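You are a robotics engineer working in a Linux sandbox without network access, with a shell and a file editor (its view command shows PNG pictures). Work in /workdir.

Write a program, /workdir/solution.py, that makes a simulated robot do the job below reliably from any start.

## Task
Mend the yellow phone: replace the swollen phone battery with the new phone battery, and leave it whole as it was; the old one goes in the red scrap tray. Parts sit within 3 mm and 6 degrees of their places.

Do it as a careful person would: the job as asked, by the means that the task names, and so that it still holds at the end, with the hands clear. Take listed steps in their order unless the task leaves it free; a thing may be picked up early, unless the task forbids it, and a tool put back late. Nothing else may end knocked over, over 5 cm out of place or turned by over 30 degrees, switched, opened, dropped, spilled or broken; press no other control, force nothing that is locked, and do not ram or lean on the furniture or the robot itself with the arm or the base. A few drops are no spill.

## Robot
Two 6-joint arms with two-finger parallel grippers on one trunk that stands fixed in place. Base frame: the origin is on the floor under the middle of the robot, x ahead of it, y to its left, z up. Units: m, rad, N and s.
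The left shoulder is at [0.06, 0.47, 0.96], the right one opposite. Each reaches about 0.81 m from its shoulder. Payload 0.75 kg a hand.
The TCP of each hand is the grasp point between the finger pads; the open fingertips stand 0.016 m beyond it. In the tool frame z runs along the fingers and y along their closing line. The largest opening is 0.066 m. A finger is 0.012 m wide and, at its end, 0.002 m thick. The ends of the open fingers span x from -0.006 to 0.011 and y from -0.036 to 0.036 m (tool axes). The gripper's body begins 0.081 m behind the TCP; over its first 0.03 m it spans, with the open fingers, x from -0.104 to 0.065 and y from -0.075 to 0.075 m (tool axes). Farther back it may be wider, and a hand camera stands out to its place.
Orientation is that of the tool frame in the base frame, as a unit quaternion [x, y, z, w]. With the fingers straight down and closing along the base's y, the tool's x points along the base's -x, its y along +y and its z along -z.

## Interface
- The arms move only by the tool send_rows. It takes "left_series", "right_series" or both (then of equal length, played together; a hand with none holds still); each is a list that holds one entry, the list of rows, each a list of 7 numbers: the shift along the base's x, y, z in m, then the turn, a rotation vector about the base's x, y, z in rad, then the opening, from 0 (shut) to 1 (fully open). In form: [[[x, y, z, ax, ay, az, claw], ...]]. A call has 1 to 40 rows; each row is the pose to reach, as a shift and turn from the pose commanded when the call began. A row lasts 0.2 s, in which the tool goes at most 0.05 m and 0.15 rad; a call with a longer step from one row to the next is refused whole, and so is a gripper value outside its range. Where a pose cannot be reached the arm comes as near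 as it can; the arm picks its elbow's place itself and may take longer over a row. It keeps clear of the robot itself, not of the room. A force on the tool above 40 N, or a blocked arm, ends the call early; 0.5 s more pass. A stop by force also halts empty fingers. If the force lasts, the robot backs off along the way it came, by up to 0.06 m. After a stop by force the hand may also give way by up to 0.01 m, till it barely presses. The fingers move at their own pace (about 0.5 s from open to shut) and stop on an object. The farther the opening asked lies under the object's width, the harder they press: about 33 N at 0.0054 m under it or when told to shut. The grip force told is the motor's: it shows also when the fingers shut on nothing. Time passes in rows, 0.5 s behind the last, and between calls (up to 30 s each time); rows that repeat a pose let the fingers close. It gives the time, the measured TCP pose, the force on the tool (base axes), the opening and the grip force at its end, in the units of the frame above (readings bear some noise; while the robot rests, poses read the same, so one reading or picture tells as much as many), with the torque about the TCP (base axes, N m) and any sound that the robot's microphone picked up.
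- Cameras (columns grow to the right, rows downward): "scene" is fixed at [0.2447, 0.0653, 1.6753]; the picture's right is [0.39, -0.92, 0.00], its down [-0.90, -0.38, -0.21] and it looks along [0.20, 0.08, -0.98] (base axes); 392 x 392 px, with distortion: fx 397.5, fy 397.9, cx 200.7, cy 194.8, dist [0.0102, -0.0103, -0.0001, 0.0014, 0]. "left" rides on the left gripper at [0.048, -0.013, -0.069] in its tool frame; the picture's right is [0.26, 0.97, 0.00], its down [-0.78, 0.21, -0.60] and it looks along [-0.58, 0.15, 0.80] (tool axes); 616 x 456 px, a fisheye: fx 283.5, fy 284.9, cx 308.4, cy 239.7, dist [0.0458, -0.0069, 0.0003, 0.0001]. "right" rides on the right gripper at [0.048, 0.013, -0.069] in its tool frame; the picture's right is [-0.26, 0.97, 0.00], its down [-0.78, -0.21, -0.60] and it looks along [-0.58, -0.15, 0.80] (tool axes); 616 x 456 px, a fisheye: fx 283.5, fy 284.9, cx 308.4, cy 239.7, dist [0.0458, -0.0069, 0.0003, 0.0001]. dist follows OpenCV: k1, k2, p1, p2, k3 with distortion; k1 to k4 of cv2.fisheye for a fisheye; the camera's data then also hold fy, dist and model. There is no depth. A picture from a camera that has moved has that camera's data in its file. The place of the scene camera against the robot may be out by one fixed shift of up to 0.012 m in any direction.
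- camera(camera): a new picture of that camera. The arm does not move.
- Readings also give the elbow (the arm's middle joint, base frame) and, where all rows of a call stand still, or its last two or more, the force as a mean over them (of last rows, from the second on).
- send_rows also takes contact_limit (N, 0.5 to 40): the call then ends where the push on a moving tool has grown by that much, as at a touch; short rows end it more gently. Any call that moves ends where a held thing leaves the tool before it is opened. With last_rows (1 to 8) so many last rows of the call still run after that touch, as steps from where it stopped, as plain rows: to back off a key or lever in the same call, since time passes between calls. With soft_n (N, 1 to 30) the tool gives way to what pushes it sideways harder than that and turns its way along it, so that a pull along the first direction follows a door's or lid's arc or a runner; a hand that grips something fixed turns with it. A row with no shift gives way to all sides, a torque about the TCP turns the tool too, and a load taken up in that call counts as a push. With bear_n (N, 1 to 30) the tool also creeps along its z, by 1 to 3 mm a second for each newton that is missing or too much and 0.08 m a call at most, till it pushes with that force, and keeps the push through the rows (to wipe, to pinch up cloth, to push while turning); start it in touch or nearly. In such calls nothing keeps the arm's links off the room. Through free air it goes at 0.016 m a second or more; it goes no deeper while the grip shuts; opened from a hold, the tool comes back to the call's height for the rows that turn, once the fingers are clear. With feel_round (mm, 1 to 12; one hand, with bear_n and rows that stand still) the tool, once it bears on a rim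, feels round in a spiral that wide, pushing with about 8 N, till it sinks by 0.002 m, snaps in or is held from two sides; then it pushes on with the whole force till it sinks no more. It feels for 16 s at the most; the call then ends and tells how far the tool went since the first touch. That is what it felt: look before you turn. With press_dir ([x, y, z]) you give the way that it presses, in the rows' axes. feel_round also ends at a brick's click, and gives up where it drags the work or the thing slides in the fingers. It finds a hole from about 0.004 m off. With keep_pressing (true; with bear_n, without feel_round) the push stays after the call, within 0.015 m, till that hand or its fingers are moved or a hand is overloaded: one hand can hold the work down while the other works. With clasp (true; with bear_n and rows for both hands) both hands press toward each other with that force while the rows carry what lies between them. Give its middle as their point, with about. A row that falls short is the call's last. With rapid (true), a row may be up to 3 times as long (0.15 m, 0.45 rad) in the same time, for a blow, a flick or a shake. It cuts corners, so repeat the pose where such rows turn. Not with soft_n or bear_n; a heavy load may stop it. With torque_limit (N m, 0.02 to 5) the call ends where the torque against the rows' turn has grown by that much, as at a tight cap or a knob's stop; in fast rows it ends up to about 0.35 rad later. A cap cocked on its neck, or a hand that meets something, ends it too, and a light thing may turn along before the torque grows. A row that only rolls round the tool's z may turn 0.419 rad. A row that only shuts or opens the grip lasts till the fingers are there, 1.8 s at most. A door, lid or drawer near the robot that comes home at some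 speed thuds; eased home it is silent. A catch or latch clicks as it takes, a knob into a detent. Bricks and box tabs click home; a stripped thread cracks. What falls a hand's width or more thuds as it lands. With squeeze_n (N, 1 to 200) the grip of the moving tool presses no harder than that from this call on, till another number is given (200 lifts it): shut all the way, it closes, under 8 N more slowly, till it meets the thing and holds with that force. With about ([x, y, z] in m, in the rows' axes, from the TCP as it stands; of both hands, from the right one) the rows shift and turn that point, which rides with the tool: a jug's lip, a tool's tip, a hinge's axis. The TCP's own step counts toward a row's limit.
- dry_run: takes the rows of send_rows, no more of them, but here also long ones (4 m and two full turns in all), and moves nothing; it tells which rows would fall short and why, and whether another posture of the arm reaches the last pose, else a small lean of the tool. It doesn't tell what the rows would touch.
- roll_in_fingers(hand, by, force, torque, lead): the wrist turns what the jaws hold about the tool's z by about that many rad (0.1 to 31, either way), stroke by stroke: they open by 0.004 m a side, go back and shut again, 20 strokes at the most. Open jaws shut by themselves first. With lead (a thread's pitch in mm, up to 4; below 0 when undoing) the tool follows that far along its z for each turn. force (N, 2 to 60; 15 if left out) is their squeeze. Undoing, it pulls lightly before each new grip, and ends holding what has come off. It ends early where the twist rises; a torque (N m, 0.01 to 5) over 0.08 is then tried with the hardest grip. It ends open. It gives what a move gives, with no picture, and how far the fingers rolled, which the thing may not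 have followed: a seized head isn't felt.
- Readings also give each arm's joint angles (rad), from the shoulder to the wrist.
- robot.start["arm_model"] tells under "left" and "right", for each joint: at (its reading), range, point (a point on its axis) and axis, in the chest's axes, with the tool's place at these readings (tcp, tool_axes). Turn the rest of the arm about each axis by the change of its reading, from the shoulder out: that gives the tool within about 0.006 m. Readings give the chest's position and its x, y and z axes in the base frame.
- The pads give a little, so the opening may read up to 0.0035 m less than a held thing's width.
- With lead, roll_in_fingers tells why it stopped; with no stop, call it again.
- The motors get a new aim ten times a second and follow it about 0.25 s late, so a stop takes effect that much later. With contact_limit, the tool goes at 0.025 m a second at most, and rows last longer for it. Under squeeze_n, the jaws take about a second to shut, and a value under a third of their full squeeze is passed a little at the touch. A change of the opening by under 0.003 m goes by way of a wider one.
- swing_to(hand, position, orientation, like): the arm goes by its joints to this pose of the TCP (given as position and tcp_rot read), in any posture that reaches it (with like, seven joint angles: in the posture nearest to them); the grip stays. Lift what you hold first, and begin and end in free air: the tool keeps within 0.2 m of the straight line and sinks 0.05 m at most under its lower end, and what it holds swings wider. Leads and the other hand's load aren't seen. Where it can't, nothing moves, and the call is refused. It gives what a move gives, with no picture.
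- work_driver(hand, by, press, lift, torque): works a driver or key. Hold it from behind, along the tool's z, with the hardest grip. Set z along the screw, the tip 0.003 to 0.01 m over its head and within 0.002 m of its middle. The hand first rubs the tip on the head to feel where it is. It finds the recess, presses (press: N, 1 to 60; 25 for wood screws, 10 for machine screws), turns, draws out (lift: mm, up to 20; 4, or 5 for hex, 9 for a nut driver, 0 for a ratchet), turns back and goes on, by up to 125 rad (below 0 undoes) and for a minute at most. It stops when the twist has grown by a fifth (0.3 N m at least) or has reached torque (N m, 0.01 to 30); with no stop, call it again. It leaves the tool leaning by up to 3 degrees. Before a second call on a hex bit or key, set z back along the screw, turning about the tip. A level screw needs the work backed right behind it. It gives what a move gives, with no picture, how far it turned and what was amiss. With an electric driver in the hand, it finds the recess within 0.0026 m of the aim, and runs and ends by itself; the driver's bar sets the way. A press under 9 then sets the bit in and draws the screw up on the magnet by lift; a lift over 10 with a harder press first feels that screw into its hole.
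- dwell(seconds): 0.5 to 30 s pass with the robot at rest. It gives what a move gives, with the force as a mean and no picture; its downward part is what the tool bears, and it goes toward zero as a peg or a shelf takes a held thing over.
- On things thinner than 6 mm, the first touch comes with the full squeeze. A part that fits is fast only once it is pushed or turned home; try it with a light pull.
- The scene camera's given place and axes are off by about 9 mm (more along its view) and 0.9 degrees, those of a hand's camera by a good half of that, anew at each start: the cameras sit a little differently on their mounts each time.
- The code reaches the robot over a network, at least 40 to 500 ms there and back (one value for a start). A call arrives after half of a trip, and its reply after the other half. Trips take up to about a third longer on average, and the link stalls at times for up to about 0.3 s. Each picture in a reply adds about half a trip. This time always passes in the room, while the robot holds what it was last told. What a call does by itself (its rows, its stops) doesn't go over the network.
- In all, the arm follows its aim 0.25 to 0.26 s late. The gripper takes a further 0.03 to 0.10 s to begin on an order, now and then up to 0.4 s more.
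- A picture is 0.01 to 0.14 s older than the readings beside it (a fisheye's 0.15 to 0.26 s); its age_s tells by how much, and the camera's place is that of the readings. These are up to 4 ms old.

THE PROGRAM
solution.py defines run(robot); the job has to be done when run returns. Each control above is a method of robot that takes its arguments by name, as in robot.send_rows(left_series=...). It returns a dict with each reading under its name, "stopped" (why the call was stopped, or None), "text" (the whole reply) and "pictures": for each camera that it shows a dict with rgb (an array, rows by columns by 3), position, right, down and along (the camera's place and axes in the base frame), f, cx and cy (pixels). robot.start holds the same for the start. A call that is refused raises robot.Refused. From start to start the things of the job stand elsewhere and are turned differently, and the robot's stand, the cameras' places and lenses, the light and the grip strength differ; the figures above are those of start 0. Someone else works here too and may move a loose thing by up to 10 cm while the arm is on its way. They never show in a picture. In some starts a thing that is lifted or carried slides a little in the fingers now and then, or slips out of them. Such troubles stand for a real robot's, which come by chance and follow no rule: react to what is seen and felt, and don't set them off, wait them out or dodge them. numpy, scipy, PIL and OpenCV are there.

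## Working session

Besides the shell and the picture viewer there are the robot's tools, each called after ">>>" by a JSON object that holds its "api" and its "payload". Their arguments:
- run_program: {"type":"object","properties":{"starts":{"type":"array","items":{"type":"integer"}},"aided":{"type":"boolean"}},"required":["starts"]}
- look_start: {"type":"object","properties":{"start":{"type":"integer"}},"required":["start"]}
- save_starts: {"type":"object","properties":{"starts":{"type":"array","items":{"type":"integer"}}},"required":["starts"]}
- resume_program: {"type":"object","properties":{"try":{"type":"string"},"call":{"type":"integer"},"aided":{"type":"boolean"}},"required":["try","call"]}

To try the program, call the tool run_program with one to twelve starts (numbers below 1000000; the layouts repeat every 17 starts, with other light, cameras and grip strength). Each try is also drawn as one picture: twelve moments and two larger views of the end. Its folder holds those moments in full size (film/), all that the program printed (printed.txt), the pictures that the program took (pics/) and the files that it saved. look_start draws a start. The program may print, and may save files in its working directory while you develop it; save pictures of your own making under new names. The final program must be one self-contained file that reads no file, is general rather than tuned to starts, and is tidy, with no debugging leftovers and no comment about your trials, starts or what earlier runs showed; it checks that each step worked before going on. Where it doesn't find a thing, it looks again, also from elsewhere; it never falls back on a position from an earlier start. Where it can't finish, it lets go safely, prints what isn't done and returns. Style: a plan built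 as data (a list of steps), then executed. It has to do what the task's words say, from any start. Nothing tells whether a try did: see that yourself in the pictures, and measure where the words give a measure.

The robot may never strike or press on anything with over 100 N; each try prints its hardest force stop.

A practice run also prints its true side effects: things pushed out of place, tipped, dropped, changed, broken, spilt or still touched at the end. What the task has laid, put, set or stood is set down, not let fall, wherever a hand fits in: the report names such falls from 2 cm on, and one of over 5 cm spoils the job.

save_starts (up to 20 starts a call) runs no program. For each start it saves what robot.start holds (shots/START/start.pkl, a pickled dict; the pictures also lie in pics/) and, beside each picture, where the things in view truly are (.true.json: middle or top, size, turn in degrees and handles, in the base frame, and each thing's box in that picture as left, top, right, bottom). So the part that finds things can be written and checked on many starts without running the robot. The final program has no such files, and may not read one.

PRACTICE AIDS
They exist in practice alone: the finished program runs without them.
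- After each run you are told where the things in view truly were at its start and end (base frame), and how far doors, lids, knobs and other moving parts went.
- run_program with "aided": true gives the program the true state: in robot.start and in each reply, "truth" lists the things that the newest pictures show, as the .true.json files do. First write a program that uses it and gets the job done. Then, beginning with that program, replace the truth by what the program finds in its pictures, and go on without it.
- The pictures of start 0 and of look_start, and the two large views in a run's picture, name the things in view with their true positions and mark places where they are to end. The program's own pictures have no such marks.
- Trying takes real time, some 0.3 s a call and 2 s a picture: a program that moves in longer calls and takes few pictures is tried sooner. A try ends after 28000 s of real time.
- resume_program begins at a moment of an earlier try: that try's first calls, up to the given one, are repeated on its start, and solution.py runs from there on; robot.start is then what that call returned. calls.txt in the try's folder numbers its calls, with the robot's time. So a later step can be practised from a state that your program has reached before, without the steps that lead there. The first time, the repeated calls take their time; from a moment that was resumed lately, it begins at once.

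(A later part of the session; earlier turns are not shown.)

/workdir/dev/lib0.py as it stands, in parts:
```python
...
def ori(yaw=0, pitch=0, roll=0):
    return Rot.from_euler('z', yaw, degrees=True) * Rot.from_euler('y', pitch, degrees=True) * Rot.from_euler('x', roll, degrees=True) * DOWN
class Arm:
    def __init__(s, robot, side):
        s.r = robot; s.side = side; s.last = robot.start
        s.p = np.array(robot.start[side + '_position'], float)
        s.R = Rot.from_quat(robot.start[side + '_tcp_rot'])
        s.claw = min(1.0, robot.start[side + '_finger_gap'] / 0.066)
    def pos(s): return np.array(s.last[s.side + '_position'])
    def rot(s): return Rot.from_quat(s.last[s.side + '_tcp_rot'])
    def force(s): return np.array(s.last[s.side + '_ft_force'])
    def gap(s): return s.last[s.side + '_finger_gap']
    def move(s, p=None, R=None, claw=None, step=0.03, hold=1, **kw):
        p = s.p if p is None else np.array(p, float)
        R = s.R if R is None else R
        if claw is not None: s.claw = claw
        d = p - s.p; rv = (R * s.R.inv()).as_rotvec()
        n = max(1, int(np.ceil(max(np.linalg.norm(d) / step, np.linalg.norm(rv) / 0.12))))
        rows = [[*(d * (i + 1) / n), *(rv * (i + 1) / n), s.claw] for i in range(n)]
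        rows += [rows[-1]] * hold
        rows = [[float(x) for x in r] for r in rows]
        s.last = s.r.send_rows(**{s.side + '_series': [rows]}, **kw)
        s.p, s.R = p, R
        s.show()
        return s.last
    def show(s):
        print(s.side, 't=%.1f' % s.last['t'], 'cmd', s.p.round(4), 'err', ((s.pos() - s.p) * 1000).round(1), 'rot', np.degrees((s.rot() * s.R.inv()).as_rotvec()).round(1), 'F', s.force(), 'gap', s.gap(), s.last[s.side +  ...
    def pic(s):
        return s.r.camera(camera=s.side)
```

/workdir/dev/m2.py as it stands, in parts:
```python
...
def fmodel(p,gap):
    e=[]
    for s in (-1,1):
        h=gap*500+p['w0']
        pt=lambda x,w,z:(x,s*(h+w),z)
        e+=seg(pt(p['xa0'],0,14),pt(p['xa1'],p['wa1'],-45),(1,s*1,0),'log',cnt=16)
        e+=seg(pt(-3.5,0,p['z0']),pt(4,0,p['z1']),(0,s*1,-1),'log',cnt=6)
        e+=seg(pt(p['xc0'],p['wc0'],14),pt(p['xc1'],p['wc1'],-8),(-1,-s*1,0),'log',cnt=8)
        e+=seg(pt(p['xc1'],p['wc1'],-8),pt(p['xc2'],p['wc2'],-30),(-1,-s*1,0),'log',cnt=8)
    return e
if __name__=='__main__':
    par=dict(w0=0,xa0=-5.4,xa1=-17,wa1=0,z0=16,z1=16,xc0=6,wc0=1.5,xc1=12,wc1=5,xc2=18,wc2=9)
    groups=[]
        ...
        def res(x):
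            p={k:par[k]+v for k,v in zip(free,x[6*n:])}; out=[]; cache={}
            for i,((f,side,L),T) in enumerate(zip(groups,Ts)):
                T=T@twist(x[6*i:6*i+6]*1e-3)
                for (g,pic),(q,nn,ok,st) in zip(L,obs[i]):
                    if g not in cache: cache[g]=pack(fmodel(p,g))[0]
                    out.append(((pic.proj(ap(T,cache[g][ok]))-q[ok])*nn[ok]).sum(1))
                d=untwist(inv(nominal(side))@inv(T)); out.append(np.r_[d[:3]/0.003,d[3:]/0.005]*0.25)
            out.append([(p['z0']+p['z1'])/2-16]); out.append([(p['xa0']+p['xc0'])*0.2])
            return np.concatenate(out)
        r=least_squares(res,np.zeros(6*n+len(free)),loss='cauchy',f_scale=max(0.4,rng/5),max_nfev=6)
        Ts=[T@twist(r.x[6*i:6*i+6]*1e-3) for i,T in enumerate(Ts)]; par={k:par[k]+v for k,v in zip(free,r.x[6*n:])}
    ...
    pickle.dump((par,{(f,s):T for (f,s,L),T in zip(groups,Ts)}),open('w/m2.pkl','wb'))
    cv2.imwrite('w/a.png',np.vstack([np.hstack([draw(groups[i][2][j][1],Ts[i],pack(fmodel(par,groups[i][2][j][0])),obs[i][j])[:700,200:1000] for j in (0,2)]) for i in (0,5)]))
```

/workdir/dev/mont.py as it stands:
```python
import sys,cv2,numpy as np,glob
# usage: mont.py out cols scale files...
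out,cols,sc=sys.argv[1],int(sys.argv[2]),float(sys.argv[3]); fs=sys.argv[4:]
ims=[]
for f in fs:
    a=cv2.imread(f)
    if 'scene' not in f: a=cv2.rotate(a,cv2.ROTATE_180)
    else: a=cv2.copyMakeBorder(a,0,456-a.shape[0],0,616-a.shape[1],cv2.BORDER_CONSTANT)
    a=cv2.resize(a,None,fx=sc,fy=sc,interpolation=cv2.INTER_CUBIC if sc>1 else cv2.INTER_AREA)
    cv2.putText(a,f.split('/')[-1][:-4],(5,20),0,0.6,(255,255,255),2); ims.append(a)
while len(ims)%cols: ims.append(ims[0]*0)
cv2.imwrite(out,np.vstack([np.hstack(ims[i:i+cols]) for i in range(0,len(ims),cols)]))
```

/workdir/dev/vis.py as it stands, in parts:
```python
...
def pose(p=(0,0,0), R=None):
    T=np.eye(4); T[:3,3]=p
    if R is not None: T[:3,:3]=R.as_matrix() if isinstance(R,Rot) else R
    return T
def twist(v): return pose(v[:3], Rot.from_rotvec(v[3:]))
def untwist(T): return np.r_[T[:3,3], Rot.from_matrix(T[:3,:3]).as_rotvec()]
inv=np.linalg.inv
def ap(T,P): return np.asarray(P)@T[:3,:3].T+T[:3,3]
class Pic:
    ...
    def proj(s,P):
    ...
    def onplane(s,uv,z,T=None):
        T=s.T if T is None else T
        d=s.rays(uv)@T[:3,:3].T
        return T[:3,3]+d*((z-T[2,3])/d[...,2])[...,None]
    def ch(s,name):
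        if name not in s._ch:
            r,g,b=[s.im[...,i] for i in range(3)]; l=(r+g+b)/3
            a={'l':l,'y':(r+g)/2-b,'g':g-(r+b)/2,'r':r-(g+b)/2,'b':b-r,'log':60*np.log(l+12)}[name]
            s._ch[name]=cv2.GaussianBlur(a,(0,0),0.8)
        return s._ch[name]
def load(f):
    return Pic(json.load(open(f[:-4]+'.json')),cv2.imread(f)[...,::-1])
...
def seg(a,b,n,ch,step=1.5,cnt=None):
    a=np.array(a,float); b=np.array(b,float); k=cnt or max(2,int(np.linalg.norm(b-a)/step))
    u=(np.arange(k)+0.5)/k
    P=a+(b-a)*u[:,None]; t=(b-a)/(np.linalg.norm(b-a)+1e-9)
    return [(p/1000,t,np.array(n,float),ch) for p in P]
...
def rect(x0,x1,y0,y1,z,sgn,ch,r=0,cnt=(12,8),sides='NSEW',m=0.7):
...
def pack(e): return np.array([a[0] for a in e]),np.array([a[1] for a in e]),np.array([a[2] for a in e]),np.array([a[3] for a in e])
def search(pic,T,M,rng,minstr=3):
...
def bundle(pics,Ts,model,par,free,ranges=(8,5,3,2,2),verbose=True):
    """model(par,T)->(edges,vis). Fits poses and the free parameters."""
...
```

View /workdir/w/a.png

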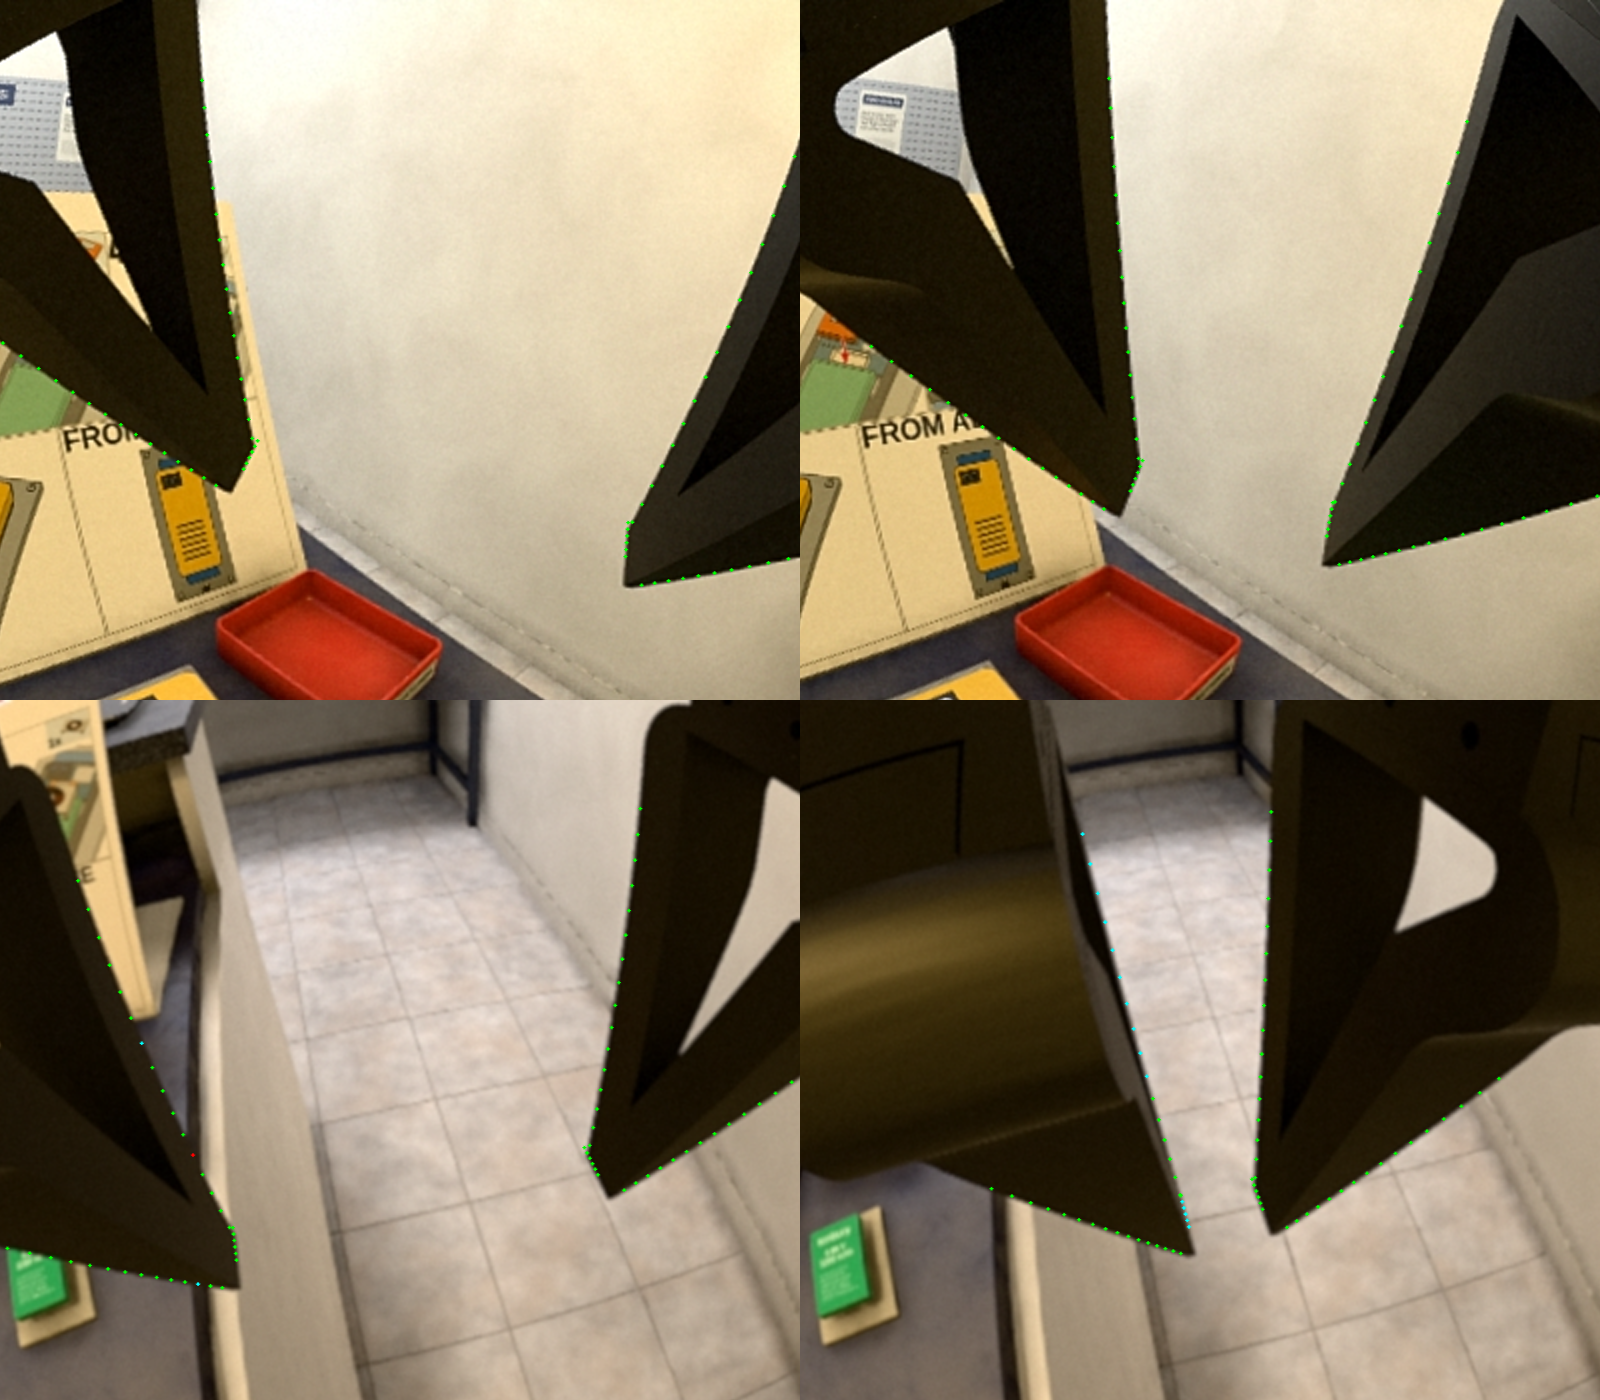

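```bash
cd /workdir; python3 - <<'EOF'
s=open('dev/m2.py').read()
s=s.replace("pt(p['xa0'],0,14),pt(p['xa1'],p['wa1'],-45),(1,s*1,0),'log',cnt=16)","pt(-p['xc0'],0,16),pt(p['xa1'],p['wa1'],-45),(1,s*1,0),'log',cnt=16)")
s=s.replace("pt(-3.5,0,p['z0']),pt(4,0,p['z1'])","pt(-3.5,0,16),pt(3.5,0,16)")
s=s.replace("pt(p['xc0'],p['wc0'],14)","pt(p['xc0'],p['wc0'],16)")
s=s.replace("par=dict(w0=0,xa0=-5.4,xa1=-17,wa1=0,z0=16,z1=16,xc0=6,wc0=1.5,xc1=12,wc1=5,xc2=18,wc2=9)","par=dict(w0=0,xa1=-26,wa1=5.9,xc0=4.8,wc0=1.1,xc1=9.7,wc1=11.5,xc2=14,wc2=21.2)")
s=s.replace("            out.append([(p['z0']+p['z1'])/2-16]); out.append([(p['xa0']+p['xc0'])*0.2])\n","")
s=s.replace("g>0.01]","g>0.03]").replace("for j in (0,2)","for j in (0,1)").replace("max_nfev=6","max_nfev=12").replace("d[:3]/0.003,d[3:]/0.005]*0.25","d[:3]/0.004,d[3:]/0.005]*0.15")
open('dev/m2.py','w').write(s)
EOF
python3 dev/m2.py | tee w/m2.txt | head -9; python3 -c "
import re,numpy as np
A=np.array([[float(x) for x in re.findall(r'-?\d+\.\d*',l[12:])] for l in open('w/m2.txt') if 'start' in l]); print(A.mean(0),A.std(0))"
```

```text
10 0.197 {'w0': 0.09, 'xa1': -26.62, 'wa1': 6.03, 'xc0': 4.79, 'wc0': 1.85, 'xc1': 9.65, 'wc1': 12.47, 'xc2': 13.97, 'wc2': 22.52}
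6 0.115 {'w0': 0.08, 'xa1': -26.74, 'wa1': 6.09, 'xc0': 4.74, 'wc0': 2.13, 'xc1': 9.7, 'wc1': 12.41, 'xc2': 14.16, 'wc2': 22.06}
4 0.108 {'w0': 0.07, 'xa1': -26.73, 'wa1': 6.09, 'xc0': 4.74, 'wc0': 2.14, 'xc1': 9.7, 'wc1': 12.43, 'xc2': 14.17, 'wc2': 22.09}
3 0.106 {'w0': 0.07, 'xa1': -26.73, 'wa1': 6.09, 'xc0': 4.74, 'wc0': 2.14, 'xc1': 9.7, 'wc1': 12.43, 'xc2': 14.17, 'wc2': 22.1}
2 0.104 {'w0': 0.06, 'xa1': -26.75, 'wa1': 6.1, 'xc0': 4.74, 'wc0': 2.15, 'xc1': 9.7, 'wc1': 12.43, 'xc2': 14.16, 'wc2': 22.12}
005_start0/ left [-5.1  2.5  4.6] [-0.53 -0.01 -0.19]
005_start0/ right [-0.5 -1.5 -2.1] [-0.02  0.36  0.39]
006_start1/ left [-6.   2.2  4. ] [ 0.03 -0.06  0.43]
006_start1/ right [-15.    4.7   4.7] [ 0.42 -0.23  0.31]
[-4.64090909e+00  1.54545455e-01  1.80909091e+00  3.50000000e-02
  2.27272727e-03  9.04545455e-02] [4.37281468 3.74125979 3.04390734 0.33596198 0.3270798  0.39699413]
```

```bash
cd /workdir; sed -i 's/^        s.show()$/        if s.verbose: s.show()/; s/^class Arm:$/class Arm:\n    verbose = False/' dev/lib0.py; cat > dev/e1.py <<'EOF'
def run(robot):
    L = Arm(robot, 'left'); R = Arm(robot, 'right')
    R.move([0.3, -0.2, 1.0], ori())
    log = []
    p0 = np.array([0.495, 0.188, 0.86])
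    L.move(p0, ori())
    def go(p, R=None, hold=1, pic=False):
        L.move(p, R, hold=hold)
        log.append((L.p.copy(), L.R.as_quat(), {k: v for k, v in L.last.items() if k.startswith('left') or k == 't'}, L.pic()['pictures']['left'] if pic else None))
    for ax in (2, 0, 1):
        for k, v in enumerate(list(range(0, 12, 1)) + list(range(12, -12, -1)) + list(range(-12, 1, 1))):
            p = p0.copy(); p[ax] += v * 0.001
            go(p, pic=(k % 4 == 0))
    for k in range(6): go(p0, hold=8)
    pickle.dump(log, open('stairs.pkl', 'wb'))
EOF
cat dev/lib0.py dev/e1.py > solution.py
```

```text
(no output)
```

>>> {"api": "run_program", "payload": {"starts": [0], "aided": true}}

```text
start 0: the program ran to its end; ended at 200 s after 194 calls; force stops 0; side effects: none; picture: runs/007_start0/film.png
truly, at the start (base frame, m): new phone battery middle [0.376, 0.052, 0.778], turned -84.0 degrees; phone back cover middle [0.495, 0.188, 0.787], turned -90.0 degrees; red scrap tray top [0.544, 0.072, 0.764], turned -80.0 degrees; battery rest middle [0.376, 0.052, 0.767], turned -84.0 degrees; red scrap tray middle [0.544, 0.072, 0.774], turned -80.0 degrees; microfibre cloth middle [0.447, 0.482, 0.761], its own corners [[0.548, 0.402, 0.761], [0.529, 0.578, 0.761], [0.352, 0.56, 0.761], [0.371, 0.384, 0.761]], 100% lying open; phone repair leaflet middle [0.724, 0.233, 0.893], turned -90.0 degrees
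truly, at the end (base frame, m): new phone battery middle [0.376, 0.052, 0.778], turned -84.0 degrees; phone back cover middle [0.495, 0.188, 0.787], turned -90.0 degrees; red scrap tray top [0.544, 0.072, 0.764], turned -80.0 degrees; red scrap tray middle [0.544, 0.072, 0.774], turned -80.0 degrees; battery rest middle [0.376, 0.052, 0.767], turned -84.0 degrees; phone repair leaflet middle [0.724, 0.233, 0.893], turned -90.0 degrees; microfibre cloth middle [0.447, 0.482, 0.761], its own corners [[0.548, 0.402, 0.761], [0.529, 0.578, 0.761], [0.352, 0.56, 0.761], [0.371, 0.384, 0.761]], 100% lying open
```

```bash
cd /workdir; python3 -c "import matplotlib; print(matplotlib.__version__)"; cat > dev/kin.py <<'EOF'
import numpy as np
from scipy.spatial.transform import Rotation as Rot
class Kin:
    def __init__(s,start,side):
        m=start['arm_model'][side]; k=[0,1,3,4,5,6]; s.k=k
        s.q0=np.array(m['at'])[k]; s.pt=np.array(m['point'])[k]+start['chest position']; s.ax=np.array(m['axis'])[k]; s.ax/=np.linalg.norm(s.ax,axis=1)[:,None]
        s.T0=np.eye(4); s.T0[:3,3]=np.array(m['tcp'])+start['chest position']; s.T0[:3,:3]=Rot.from_matrix(np.array(m['tool_axes']).T).as_matrix()
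    def fk(s,q):
        T=np.eye(4); A=[]; P=[]
        for a,p,d in zip(s.ax,s.pt,q-s.q0):
            A.append(T[:3,:3]@a); P.append(T[:3,:3]@p+T[:3,3])
            M=np.eye(4); M[:3,:3]=Rot.from_rotvec(a*d).as_matrix(); M[:3,3]=p-M[:3,:3]@p; T=T@M
        T=T@s.T0; A=np.array(A)
        return T,np.vstack([np.cross(A,T[:3,3]-np.array(P)).T,A.T])
    def ik(s,T,q):
        q=np.array(q,float)
        for _ in range(20):
            F,J=s.fk(q); e=np.r_[T[:3,3]-F[:3,3],Rot.from_matrix(T[:3,:3]@F[:3,:3].T).as_rotvec()]
            q+=np.linalg.solve(J.T@J+1e-6*np.eye(6),J.T@e)
        return q
EOF
cat > dev/plot.py <<'EOF'
import numpy as np,cv2
def plot(series,title='',w=560,h=260):
    im=np.full((h,w,3),255,np.uint8); cols=[(0,0,220),(0,160,0),(220,0,0),(0,150,200),(200,0,200),(90,90,90)]
    xs=np.concatenate([s[0] for s in series]); ys=np.concatenate([s[1] for s in series])
    x0,x1,y0,y1=xs.min(),xs.max()+1e-9,ys.min(),ys.max()+1e-9
    f=lambda x,y:(int(40+(x-x0)/(x1-x0)*(w-50)),int(h-20-(y-y0)/(y1-y0)*(h-40)))
    for y in np.linspace(y0,y1,5): cv2.line(im,f(x0,y),f(x1,y),(220,220,220)); cv2.putText(im,'%.1f'%y,(0,f(x0,y)[1]),0,0.35,(0,0,0))
    for x in np.linspace(x0,x1,5): cv2.putText(im,'%.1f'%x,(f(x,y0)[0]-10,h-5),0,0.35,(0,0,0))
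    for (X,Y),c in zip(series,cols):
        P=np.array([f(x,y) for x,y in zip(X,Y)]); cv2.polylines(im,[P],False,c,1,cv2.LINE_AA)
        for p in P: cv2.circle(im,tuple(map(int,p)),1,c,-1)
    cv2.putText(im,title,(45,12),0,0.45,(0,0,0)); return im
EOF
cat > dev/a1.py <<'EOF'
import sys; sys.path.insert(0,'dev')
from vis import *; from kin import *; from plot import *
import pickle
log=pickle.load(open('runs/007_start0/stairs.pkl','rb')); st=pickle.load(open('shots/0/start.pkl','rb')); K=Kin(st,'left')
q=np.array([l[2]['left_joint angles'] for l in log])[:,K.k]
qc=np.array([K.ik(pose(l[0],Rot.from_quat(l[1])),qq) for l,qq in zip(log,q)])
qr=np.array([K.ik(pose(l[2]['left_position'],Rot.from_quat(l[2]['left_tcp_rot'])),qq) for l,qq in zip(log,q)])
print((qr-q).mean(0).round(4),(qr-q).std(0).round(4))
n=np.arange(len(log)); ims=[plot([(n,(qc[:,j]-qc[0,j])*1e3),(n,(qr[:,j]-qc[0,j])*1e3),(n,(q[:,j]-qc[0,j])*1e3)],'joint %d mrad'%j) for j in range(6)]
pc=np.array([l[0] for l in log]); pr=np.array([l[2]['left_position'] for l in log]); F=np.array([l[2]['left_ft_force'] for l in log])
ims+=[plot([(n,(pc[:,j]-pc[0,j])*1e3),(n,(pr[:,j]-pc[0,j])*1e3),(n,F[:,j])],'xyz'[j]) for j in range(3)]
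cv2.imwrite('w/a.png',np.vstack([np.hstack(ims[i:i+3]) for i in (0,3,6)]))
EOF
python3 dev/a1.py
```

```text
[-0.0004  0.0011 -0.0014 -0.0005  0.0006 -0.0005] [0.0007 0.001  0.0016 0.0009 0.0015 0.0011]Traceback (most recent call last):
  File "<string>", line 1, in <module>
    import matplotlib; print(matplotlib.__version__)
    ^^^^^^^^^^^^^^^^^
ModuleNotFoundError: No module named 'matplotlib'
```

View /workdir/w/a.png

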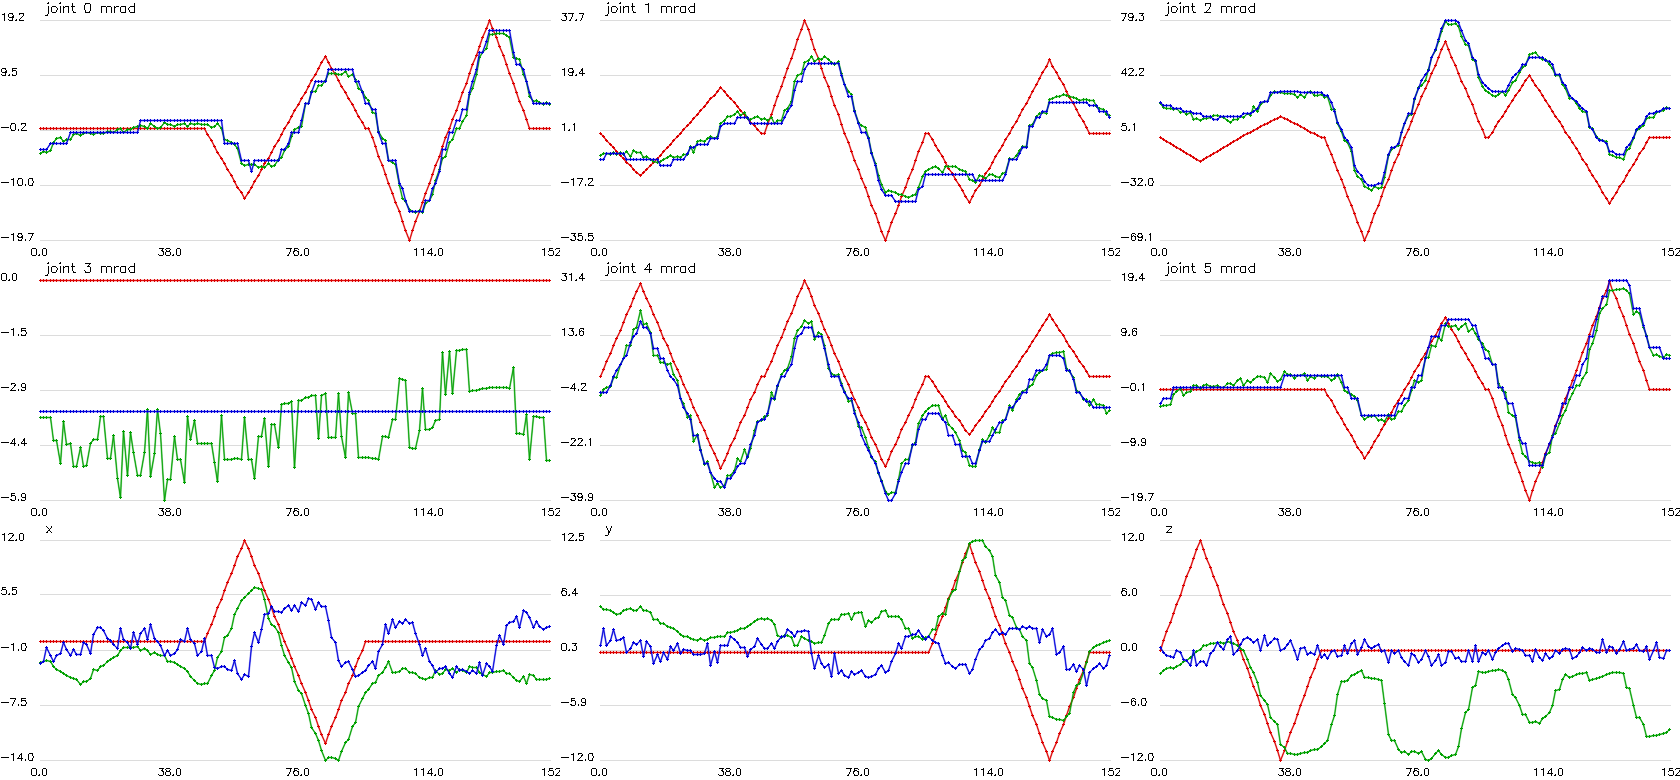

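```bash
cd /workdir; cat >> dev/vis.py <<'EOF'
def fit(pic,T,M,ranges=(8,4,2),vis=None,minstr=3):
    for rng in ranges:
        q,n,ok,st=search(pic,T,M,rng,minstr)
        if vis is not None: ok&=vis(T)
        f=lambda x:np.r_[((pic.proj(ap(T@twist(x*1e-3),M[0][ok]))-q[ok])*n[ok]).sum(1),x*0.01]
        r=least_squares(f,np.zeros(6),loss='cauchy',f_scale=max(0.3,rng/6),max_nfev=10)
        T=T@twist(r.x*1e-3)
    return T,(q,n,ok),np.median(abs(r.fun[:-6]))
def cover_edges(p=None):
    p=p or dict(r=6.3,x0=-5.6,dx=8,hw=1.2,ly=18,wx0=41,wx1=59,wy0=-2.5,wy1=23.5)
    e=rect(-64,64,-29,29,0,1,'y',r=p['r'],cnt=(30,14))
    for i in range(6):
        x=p['x0']-i*p['dx']; e+=rect(x-p['hw'],x+p['hw'],-p['ly'],p['ly'],0,-1,'y',cnt=(2,6),m=0.5)
    e+=rect(p['wx0'],p['wx1'],p['wy0'],p['wy1'],0,-1,'y',cnt=(5,6))
    return e
def coarse_cover(pic,z=0.795):
    m=(pic.ch('y')>110).astype(np.uint8); n,l,st,ce=cv2.connectedComponentsWithStats(m); k=1+st[1:,4].argmax()
    v,u=np.nonzero(l==k); P=pic.onplane(np.c_[u,v],z)
    (cx,cy),(a,b),an=cv2.minAreaRect((P[:,:2]*1000).astype(np.float32))
    if a<b: a,b,an=b,a,an-90
    an=(an+90)%180-90
    T=inv(pic.T)@pose((cx/1000,cy/1000,z),Rot.from_euler('z',an,degrees=True))
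    return fit(pic,T,pack(rect(-64,64,-29,29,0,1,'y',r=6.3,cnt=(30,14))),(20,12,6,3))[0]
EOF
cat > dev/a2.py <<'EOF'
import sys; sys.path.insert(0,'dev')
from vis import *; from kin import *; from plot import *
import pickle
log=pickle.load(open('runs/007_start0/stairs.pkl','rb'))
Tch=pickle.load(open('w/m2.pkl','rb'))[1][('runs/005_start0/fingers.pkl','left')]
M=pack(cover_edges()); n=[];H=[];Rd=[];O=[]
for i,l in enumerate(log):
    if l[3] is None: continue
    pic=Pic(l[3]); T,obs,mad=fit(pic,coarse_cover(pic),M,(3,2))
    n.append(i); Hh=pose((0.495,0.188,0.795))@inv(T)@Tch; Tr=pose(l[2]['left_position'],Rot.from_quat(l[2]['left_tcp_rot']))
    H.append(Hh[:3,3]); Rd.append(Tr[:3,3]); O.append(np.degrees(Rot.from_matrix(Hh[:3,:3]@Tr[:3,:3].T).as_rotvec()))
n=np.array(n);H=np.array(H)*1e3;Rd=np.array(Rd)*1e3;O=np.array(O)
ims=[plot([(n,H[:,j]-Rd[:,j])],'true-read '+'xyz'[j]) for j in range(3)]+[plot([(n,O[:,j])],'rot '+'xyz'[j]) for j in range(3)]
cv2.imwrite('w/a.png',np.vstack([np.hstack(ims[i:i+3]) for i in (0,3)]))
fs,Ts=pickle.load(open('w/m1.pkl','rb'))
par=dict(r=6.3,x0=-5.6,dx=8,hw=1.2,ly=18,wx0=41,wx1=59,wy0=-2.5,wy1=23.5)
bundle([load(f) for f in fs[:3]],Ts[:3],cover_edges,par,list(par),(3,2,2))
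EOF
python3 dev/a2.py
```

```text
mad 0.06 [222, 219, 213] {'r': 6.31, 'x0': -5.64, 'dx': 8.06, 'hw': 1.21, 'ly': 18.13, 'wx0': 41.47, 'wx1': 58.82, 'wy0': -2.35, 'wy1': 23.79}
```

View /workdir/w/a.png

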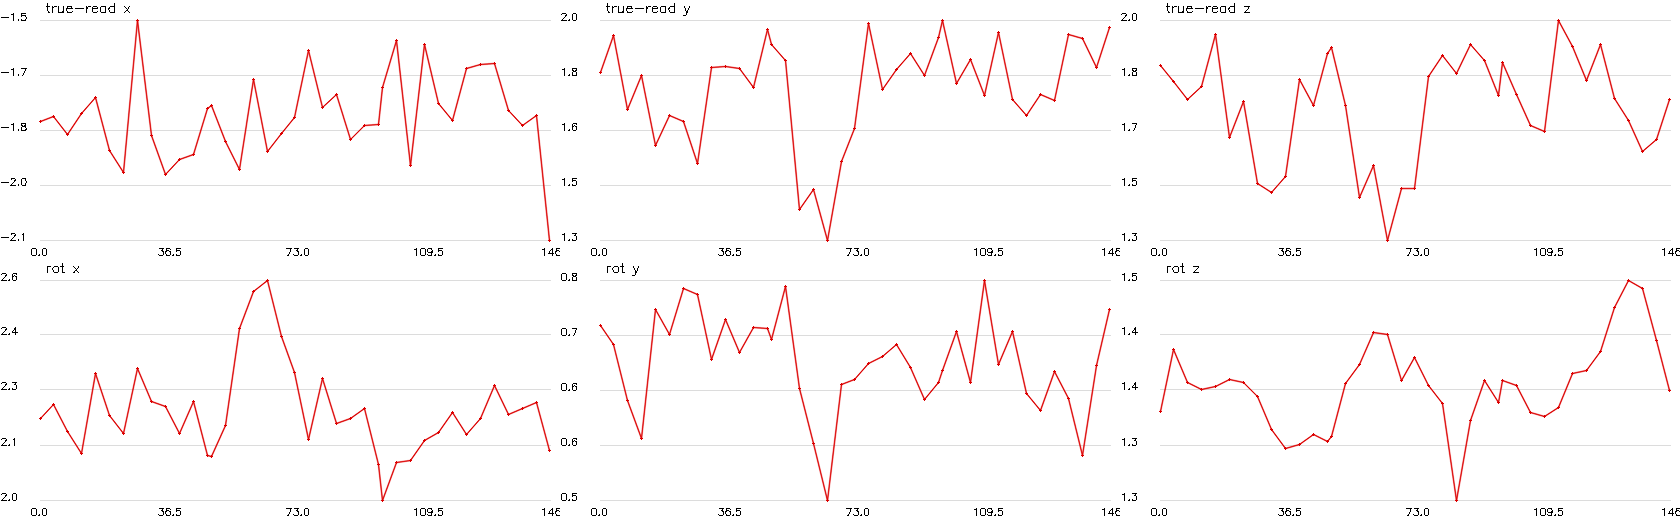

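```bash
cd /workdir; cat > dev/lib1.py <<'EOF'
import sys, pickle, os
sys.path.insert(0,'/workdir/dev')
from vis import *
from kin import Kin
DOWN = np.diag([-1.0, 1.0, -1.0])
def ori(yaw=0, pitch=0, roll=0):
    return Rot.from_euler('ZYX', [yaw, pitch, roll], degrees=True).as_matrix() @ DOWN
def nominal(side):
    s=1 if side=='left' else -1
    r=np.array([0.2558*s,0.9667,0]); a=np.array([-0.5773,0.1528*s,0.8021]); a-=r*(r@a); a/=np.linalg.norm(a); r/=np.linalg.norm(r)
    return pose((0.0436,-0.0127*s,-0.0679),np.c_[r,np.cross(a,r),a])
def finger_edges(gap):
    e=[]
    for s in (-1,1):
        h=gap*500+0.06
        pt=lambda x,w,z:(x,s*(h+w),z)
        e+=seg(pt(-4.74,0,16),pt(-26.75,6.1,-45),(1,s*1,0),'log',cnt=16)
        e+=seg(pt(-3.5,0,16),pt(3.5,0,16),(0,s*1,-1),'log',cnt=6)
        e+=seg(pt(4.74,2.15,16),pt(14.16,22.2,-30),(-1,-s*1,0),'log',cnt=16)
    return pack(e)
def calibrate(L,side):
    T0=inv(nominal(side))
    G=np.stack(np.meshgrid(*[np.arange(-15,15.1,1.5)]*3),-1).reshape(-1,3)/1000; sc=0
    for g,pic in L:
        P,Tg,N,C=finger_edges(g); ch=cv2.GaussianBlur(pic.ch('log'),(0,0),2)
        for sg in (1,-1):
            uv=pic.proj(ap(T0,P[None]-G[:,None]+sg*N*0.0008))
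            sc=sc-sg*map_coordinates(ch,[uv[...,1],uv[...,0]],order=1,mode='nearest').sum(1)
    T=T0@pose(-G[sc.argmax()])
    for rng in (8,5,3,2):
        Ms=[finger_edges(g) for g,pic in L]; obs=[search(pic,T,M,rng,6) for (g,pic),M in zip(L,Ms)]
        def res(x):
            U=T@twist(x*1e-3); d=untwist(T0@inv(U))
            return np.concatenate([((pic.proj(ap(U,M[0][ok]))-q[ok])*n[ok]).sum(1) for (g,pic),M,(q,n,ok,st) in zip(L,Ms,obs)]+[np.r_[d[:3]/0.004,d[3:]/0.005]*0.2])
        r=least_squares(res,np.zeros(6),loss='cauchy',f_scale=max(0.4,rng/5)); T=T@twist(r.x*1e-3)
    return T,np.median(abs(r.fun))
LOG=open('log.txt','w')
def log(*a): print(*a,file=LOG,flush=True)
def delta(A,B): return np.r_[A[:3,3]-B[:3,3],Rot.from_matrix(A[:3,:3]@B[:3,:3].T).as_rotvec()]
def fmt(d): return '%s mm %s deg'%((d[:3]*1e3).round(1),np.degrees(d[3:]).round(1))
class Arm:
    def __init__(s,robot,side,start=None):
        s.r=robot; s.side=side; s.K=Kin(start or robot.start,side); s.take(robot.start)
        s.claw=min(1.0,s.gap/0.066); s.band=np.array([4,11,11,3,3.5,4])*1e-3; s.slack=np.zeros(6); s.D=np.eye(4); s.Tch=inv(nominal(side)); s.n=0
    def take(s,r):
        s.last=r; k=s.side
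        s.read=pose(r[k+'_position'],Rot.from_quat(r[k+'_tcp_rot'])); s.gap=r[k+'_finger_gap']; s.F=np.array(r[k+'_ft_force']); s.tq=np.array(r[k+'_wrist_torque'])
        s.q=s.K.ik(s.read,np.array(r[k+'_joint angles'])[s.K.k]); s.J=s.K.fk(s.q)[1]
    @property
    def T(s): return s.read@s.D
    def send(s,ds,**kw):
        rows=[[float(x) for x in d]+[float(s.claw)] for d in ds]
        s.take(s.r.send_rows(**{s.side+'_series':[rows]},**kw)); s.n+=1
        extra=[l for l in s.last['text'].split('\n') if not l.startswith(('left','right','chest','t:'))]
        if extra or s.last['stopped']: log('   !',s.last['stopped'],extra)
    def step(s,T,speed=0.03,tol=0.0008,gain=0.9,**kw):
        qt=s.K.ik(T@inv(s.D),s.q); e=qt-s.q; q0=s.q
        move=abs(e)>tol
        want=np.where(move,np.sign(e)*s.band*gain,s.slack*0.5); want=np.where(move&(s.slack*np.sign(e)>s.band*gain),s.slack,want)
        dq=np.where(move,e,0)+want-s.slack
        F0=s.K.fk(s.q+s.slack)[0]; d=delta(s.K.fk(s.q+s.slack+dq)[0],F0); d0=delta(s.K.fk(s.q+want)[0],F0)
        n=max(1,int(np.ceil(max(np.linalg.norm(d[:3]-d0[:3])/speed,np.linalg.norm(d[3:]-d0[3:])/0.1))))
        s.send([d0]+[d0+(d-d0)*(i+1)/n for i in range(n)]+[d],**kw)
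        m=s.q-q0
        s.slack=np.clip(s.slack+dq-m,-s.band,s.band); s.slack=np.where(abs(m)>0.004,np.sign(m)*s.band,s.slack)
    def goto(s,T,tol=0.0005,n=6,speed=0.03):
        for i in range(n):
            s.step(T,speed); d=delta(s.T,T)
            log('  goto',i,fmt(d),s.F,(s.slack*1e3).round(0))
            if np.linalg.norm(d[:3])<tol and np.linalg.norm(d[3:])<tol*14: break
    def relax(s):
        d=-s.J@s.slack; s.send([d,d]); s.slack=s.slack*0
    def grip(s,w,rows=4,**kw):
        s.claw=w/0.066; s.send([np.zeros(6)]*rows,**kw); log('grip',w,s.gap,s.last[s.side+'_finger_force'],s.F)
    def look(s,tag=''):
        r=s.r.camera(camera=s.side); d=r['pictures'][s.side]; s.k=getattr(s,'k',0)+1
        pickle.dump(dict(pic=d,read=s.read,D=s.D,Tch=s.Tch,gap=s.gap,truth=r.get('truth')),open('look_%02d_%s.pkl'%(s.k,tag),'wb'))
        s.truth=r.get('truth'); pic=Pic(d); pic.T=s.T@inv(s.Tch); return pic
    def level(s,Tco):
        n=(s.T@inv(s.Tch)@Tco)[:3,2]; R=Rot.from_rotvec(np.cross(n,[0,0,1.])).as_matrix(); A=s.read[:3,:3]
        s.D=pose(R=A.T@R@A@s.D[:3,:3]); return s.T@inv(s.Tch)@Tco
    def state(s): return {k:getattr(s,k) for k in ('claw','band','slack','D','Tch')}
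def hand_at(O,x,y,tipz,yaw=0,pitch=0):
    R=ori(yaw,pitch); return O@pose(np.array([x,y,tipz])/1000,R)@pose((0,0,-0.016))
EOF
cat > dev/e2.py <<'EOF'
def run(robot):
    L = Arm(robot, 'left'); R = Arm(robot, 'right')
    R.step(pose([0.3, -0.2, 1.0], ori()))
    L.step(pose([0.40, 0.20, 1.0], ori(-60, -35)))
    shots=[]
    for w in (0.035,0.066):
        L.grip(w); shots.append((L.gap,L.look('cal')))
    L.Tch,mad=calibrate(shots,'left'); log('cal',mad,fmt(delta(inv(L.Tch),nominal('left'))))
    L.goto(pose([0.495,0.188,0.87],ori()),n=1)
    M=pack(cover_edges())
    for h in (40,8):
        pic=L.look('cover'); T,obs,mad=fit(pic,coarse_cover(pic),M,(3,2)); O=L.level(T); log('cover',mad,fmt(untwist(O)))
        L.goto(hand_at(O,0,0,h))
    pic=L.look('cover'); T,obs,mad=fit(pic,inv(pic.T)@O,M,(8,3,2)); O=L.level(T); log('cover',mad,fmt(untwist(O)))
    for h in (3,-3,-9): L.goto(hand_at(O,0,0,h))
    L.relax(); L.look('pre')
    L.grip(0.0,6); L.look('gripped'); log(fmt(delta(L.T,hand_at(O,0,0,-9))))
    for k in range(12):
        L.send([np.array([0,0,0.004,0,0,0])]*2); log(k,fmt(delta(L.T,hand_at(O,0,0,-9))),L.F,L.gap)
    L.look('lifted')
    pickle.dump((L.state(),O),open('state.pkl','wb'))
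EOF
cat dev/lib1.py dev/e2.py > solution.py
```

```text
(no output)
```

>>> {"api": "run_program", "payload": {"starts": [0], "aided": true}}

```text
start 0: the program ran to its end; ended at 74 s after 57 calls; force stops 0; side effects: phone cover is still touched; picture: runs/008_start0/film.png
truly, at the start (base frame, m): new phone battery middle [0.376, 0.052, 0.778], turned -84.0 degrees; phone back cover middle [0.495, 0.188, 0.787], turned -90.0 degrees; red scrap tray top [0.544, 0.072, 0.764], turned -80.0 degrees; battery rest middle [0.376, 0.052, 0.767], turned -84.0 degrees; red scrap tray middle [0.544, 0.072, 0.774], turned -80.0 degrees; microfibre cloth middle [0.447, 0.482, 0.761], its own corners [[0.548, 0.402, 0.761], [0.529, 0.578, 0.761], [0.352, 0.56, 0.761], [0.371, 0.384, 0.761]], 100% lying open; phone repair leaflet middle [0.724, 0.233, 0.893], turned -90.0 degrees
truly, at the end (base frame, m): new phone battery middle [0.376, 0.052, 0.778], turned -84.0 degrees; charging coil plate middle [0.484, 0.188, 0.784], turned -90.0 degrees; battery connector middle [0.517, 0.188, 0.787], turned -90.0 degrees; phone back cover middle [0.493, 0.189, 0.826], turned -90.0 degrees; swollen phone battery middle [0.484, 0.188, 0.783], turned -90.0 degrees; red scrap tray top [0.544, 0.072, 0.764], turned -80.0 degrees; red scrap tray middle [0.544, 0.072, 0.774], turned -80.0 degrees; battery rest middle [0.376, 0.052, 0.767], turned -84.0 degrees; phone repair leaflet middle [0.724, 0.233, 0.893], turned -90.0 degrees; microfibre cloth middle [0.447, 0.482, 0.761], its own corners [[0.548, 0.402, 0.761], [0.529, 0.578, 0.761], [0.352, 0.56, 0.761], [0.371, 0.384, 0.761]], 100% lying open
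```

```bash
cd /workdir; D=$(ls -d runs/* | tail -1); echo $D; cat $D/log.txt; F=($(ls $D/pics/*_left.png)); python3 dev/mont.py w/a.png 2 1.3 ${F[@]: -4}
```

```text
runs/008_start0
grip 0.035 0.035 0.0 [-1.   0.7  1.1]
grip 0.066 0.066 0.0 [ 0.5 -0.3  0.4]
cal 0.10966901086107367 [-0.7  2.5  2.9] mm [-0.6  0.  -0.2] deg
  goto 0 [-2.6 -1.3 -4.8] mm [ 1.4  0.6 -0.2] deg [-4.   1.8 -0.3] [  4.  11. -11.  -3.   4.   4.]
cover 0.14650399964428712 [496.7 186.2 793. ] mm [-0.  -0.  -1.5] deg
  goto 0 [ 2.2  4.2 -1.3] mm [-0.2  0.3  0.9] deg [ 3.5 -2.3 -0.6] [ -4. -11.  11.   3.  -4.  -4.]
  goto 1 [-1.6 -1.8 -1.2] mm [ 0.3 -0.  -0.4] deg [ 2.1 -0.7 -0.3] [  4. -11.   5.  -3.  -3.  -4.]
  goto 2 [1.9 1.1 0.6] mm [-0.2 -0.   0. ] deg [-1.6  0.7 -1.8] [ -4. -11. -11.   3.  -4.  -4.]
  goto 3 [-0.6  2.3 -2.2] mm [ 0.1  0.4 -0. ] deg [ 4.4 -2.  -0.6] [  4. -11.  11.  -3.  -4.   4.]
  goto 4 [ 1.8 -1.9  2.3] mm [-0.2 -0.6  0. ] deg [-0.2  0.8 -1.1] [  4.  -9. -11.  -3.  -4.   4.]
  goto 5 [-5.7  1.5 -4.8] mm [ 0.4  0.9 -0. ] deg [ 2.1 -0.5  0.3] [-4. 11. 11.  3.  4. -4.]
cover 0.16404083834626287 [497.1 185.9 793.6] mm [ 0.  -0.  -1.3] deg
  goto 0 [ 2.7 -1.8  6.8] mm [-0.4 -0.7 -0. ] deg [0.1 0.3 0.5] [-4. 11. 11. -3. -4.  3.]
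  goto 1 [ 1.2 -0.8 -1.3] mm [-0.  -0.2  0.1] deg [ 1.  -1.4  1.3] [-2. 11. 11.  3. -4.  0.]
  goto 2 [-1.7  0.7 -1.9] mm [0.3 0.5 0.2] deg [ 3.3 -2.7 -1.2] [ -1. -11.  11.   3.   4.  -4.]
  goto 3 [ 0.7 -0.8 -0.1] mm [-0.2 -0.3 -0. ] deg [ 3.  -2.2 -2.3] [ -1. -11.   4.   2.  -4.  -4.]
  goto 4 [-1.2  0.7 -2. ] mm [0.1 0.1 0.1] deg [ 2. -2. -2.] [ 0. -5. 11.  1.  4. -4.]
  goto 5 [ 2.8 -2.3  5.5] mm [-0.3 -0.3 -0. ] deg [-3.1  0.2 -0.6] [  0.  -2. -11.  -1.   4.  -3.]
cover 0.25447858888551567 [497.4 186.4 794.4] mm [-0.   0.  -1.3] deg
  goto 0 [-0.5 -1.7  1.3] mm [-0.4 -0.4 -0.1] deg [ 0.  -0.8  0.8] [-4. 11. 11.  3. -4. -3.]
  goto 1 [0.9 0.7 1.7] mm [ 0.4 -0.  -0.1] deg [-3.5  1.7  0.9] [ -4.  11. -11.  -3.   4.   2.]
  goto 2 [-1.6  0.5 -2.9] mm [0.  0.3 0.1] deg [ 1.6 -1.5  0. ] [-2.  3. 11.  3. -4. -4.]
  goto 3 [ 1.9 -1.   1.6] mm [-0.1 -0.2 -0.1] deg [-1.   0.8 -1.2] [ -1. -11. -11.  -2.   4.  -3.]
  goto 4 [-1.   1.2 -3.7] mm [0.2 0.1 0. ] deg [ 2.6 -1.5 -0.8] [ -0. -11.  11.   0.  -4.   3.]
  goto 5 [ 0.9 -0.3  1. ] mm [-0.1 -0.   0.1] deg [-1.4  0.6 -2. ] [  0. -11. -11.   2.   4.   1.]
  goto 0 [-0.1  1.4 -0.1] mm [-0.1  0.2  0. ] deg [ 0.3 -0.4  0.5] [ 3. 11. 11. -2. -4. -4.]
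  goto 1 [2.8 1.2 2. ] mm [ 0.  -0.3  0.5] deg [-3.6  1.7  0.6] [  4.  11. -11.  -3.  -4.   4.]
  goto 2 [-3.2  0.8 -2.7] mm [0.  0.5 0. ] deg [ 1.  -1.   0.2] [ 4.  6. 11.  3. -4. -4.]
  goto 3 [ 1.8 -0.4  2.6] mm [ 0.  -0.3 -0.2] deg [-2.6  1.3 -0.4] [  2.   3. -11.  -3.   4.   4.]
  goto 4 [-1.6 -0.4 -3.1] mm [-0.3  0.1  0.3] deg [ 1.5 -0.7  0.9] [ 1. 10. 11.  3. -4.  2.]
  goto 5 [ 1.2 -0.8  1.7] mm [-0.1 -0.   0. ] deg [-3.   1.5 -0.4] [  1.   4. -11.  -3.   4.  -4.]
  goto 0 [-0.8  1.   0.7] mm [ 0.  -0.2  0. ] deg [ 0.5 -1.   0.6] [ 0. 11. 11.  1. -4. -3.]
  goto 1 [0.7 0.1 1.3] mm [ 0.2 -0.2  0. ] deg [-2.7  2.4  0.2] [ -0.  11. -11.   3.   4.  -4.]
  goto 2 [-0.6 -0.1 -2.2] mm [ 0.3  0.3 -0.2] deg [-1.7  0.6  1. ] [-1. 11. 11.  3. -4. -4.]
  goto 3 [-0.6 -0.6 -2. ] mm [-0.1  0.2  0.1] deg [ 3.9 -2.8 -1.9] [ -4. -11.  11.   3.  -4.   2.]
  goto 4 [-1.9  1.6 -1.7] mm [0.4 0.5 0. ] deg [-0.1 -0.9 -1.6] [ -1. -11.   3.  -3.   4.  -4.]
  goto 5 [ 3.4 -3.3  2.7] mm [-0.6 -0.5  0. ] deg [-0.4  1.1 -2.6] [ -1. -11. -11.   3.  -4.   1.]
grip 0.0 0.0568 33.0 [ 2.4 -0.9 -0.1]
[ 2.2 -0.1  1. ] mm [-0.3 -0.5  0. ] deg
   ! None ['heard: pop']
0 [1.8 0.2 2.2] mm [-0.2 -0.3  0. ] deg [ 1.3 -0.9 -0.1] 0.0568
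1 [1.4 0.4 3.5] mm [-0.1 -0.1  0. ] deg [ 1.4 -0.3 -1.7] 0.0568
2 [0.4 1.  5.4] mm [ 0.3  0.4 -0.1] deg [ 0.1  0.7 -1.6] 0.0568
3 [0.1 1.2 8.2] mm [0.3 0.5 0. ] deg [ 0.2  0.6 -2.4] 0.0568
4 [-0.1  1.3 11.7] mm [0.4 0.6 0. ] deg [ 1.1  0.3 -1.9] 0.0568
5 [-0.4  1.2 15.9] mm [0.3 0.5 0. ] deg [ 0.6  0.6 -2.6] 0.0568
6 [ 0.1  0.8 19.1] mm [ 0.3  0.5 -0.1] deg [-1.3 -0.9 -2.6] 0.0568
7 [-0.1  1.  23.9] mm [ 0.3  0.5 -0.1] deg [-0.1 -0.5 -1.4] 0.0568
8 [-0.5  1.1 26.9] mm [ 0.3  0.6 -0.1] deg [-0.4  0.2 -2.5] 0.0568
9 [-0.7  1.2 31.2] mm [ 0.3  0.5 -0.1] deg [ 0.9 -0.2 -2.5] 0.0568
10 [-0.8  1.  34.4] mm [ 0.3  0.5 -0.1] deg [ 0.  -0.2 -2.5] 0.0568
11 [-0.1  0.6 39.3] mm [ 0.3  0.6 -0.1] deg [-0.7  0.7 -2.3] 0.0568
```

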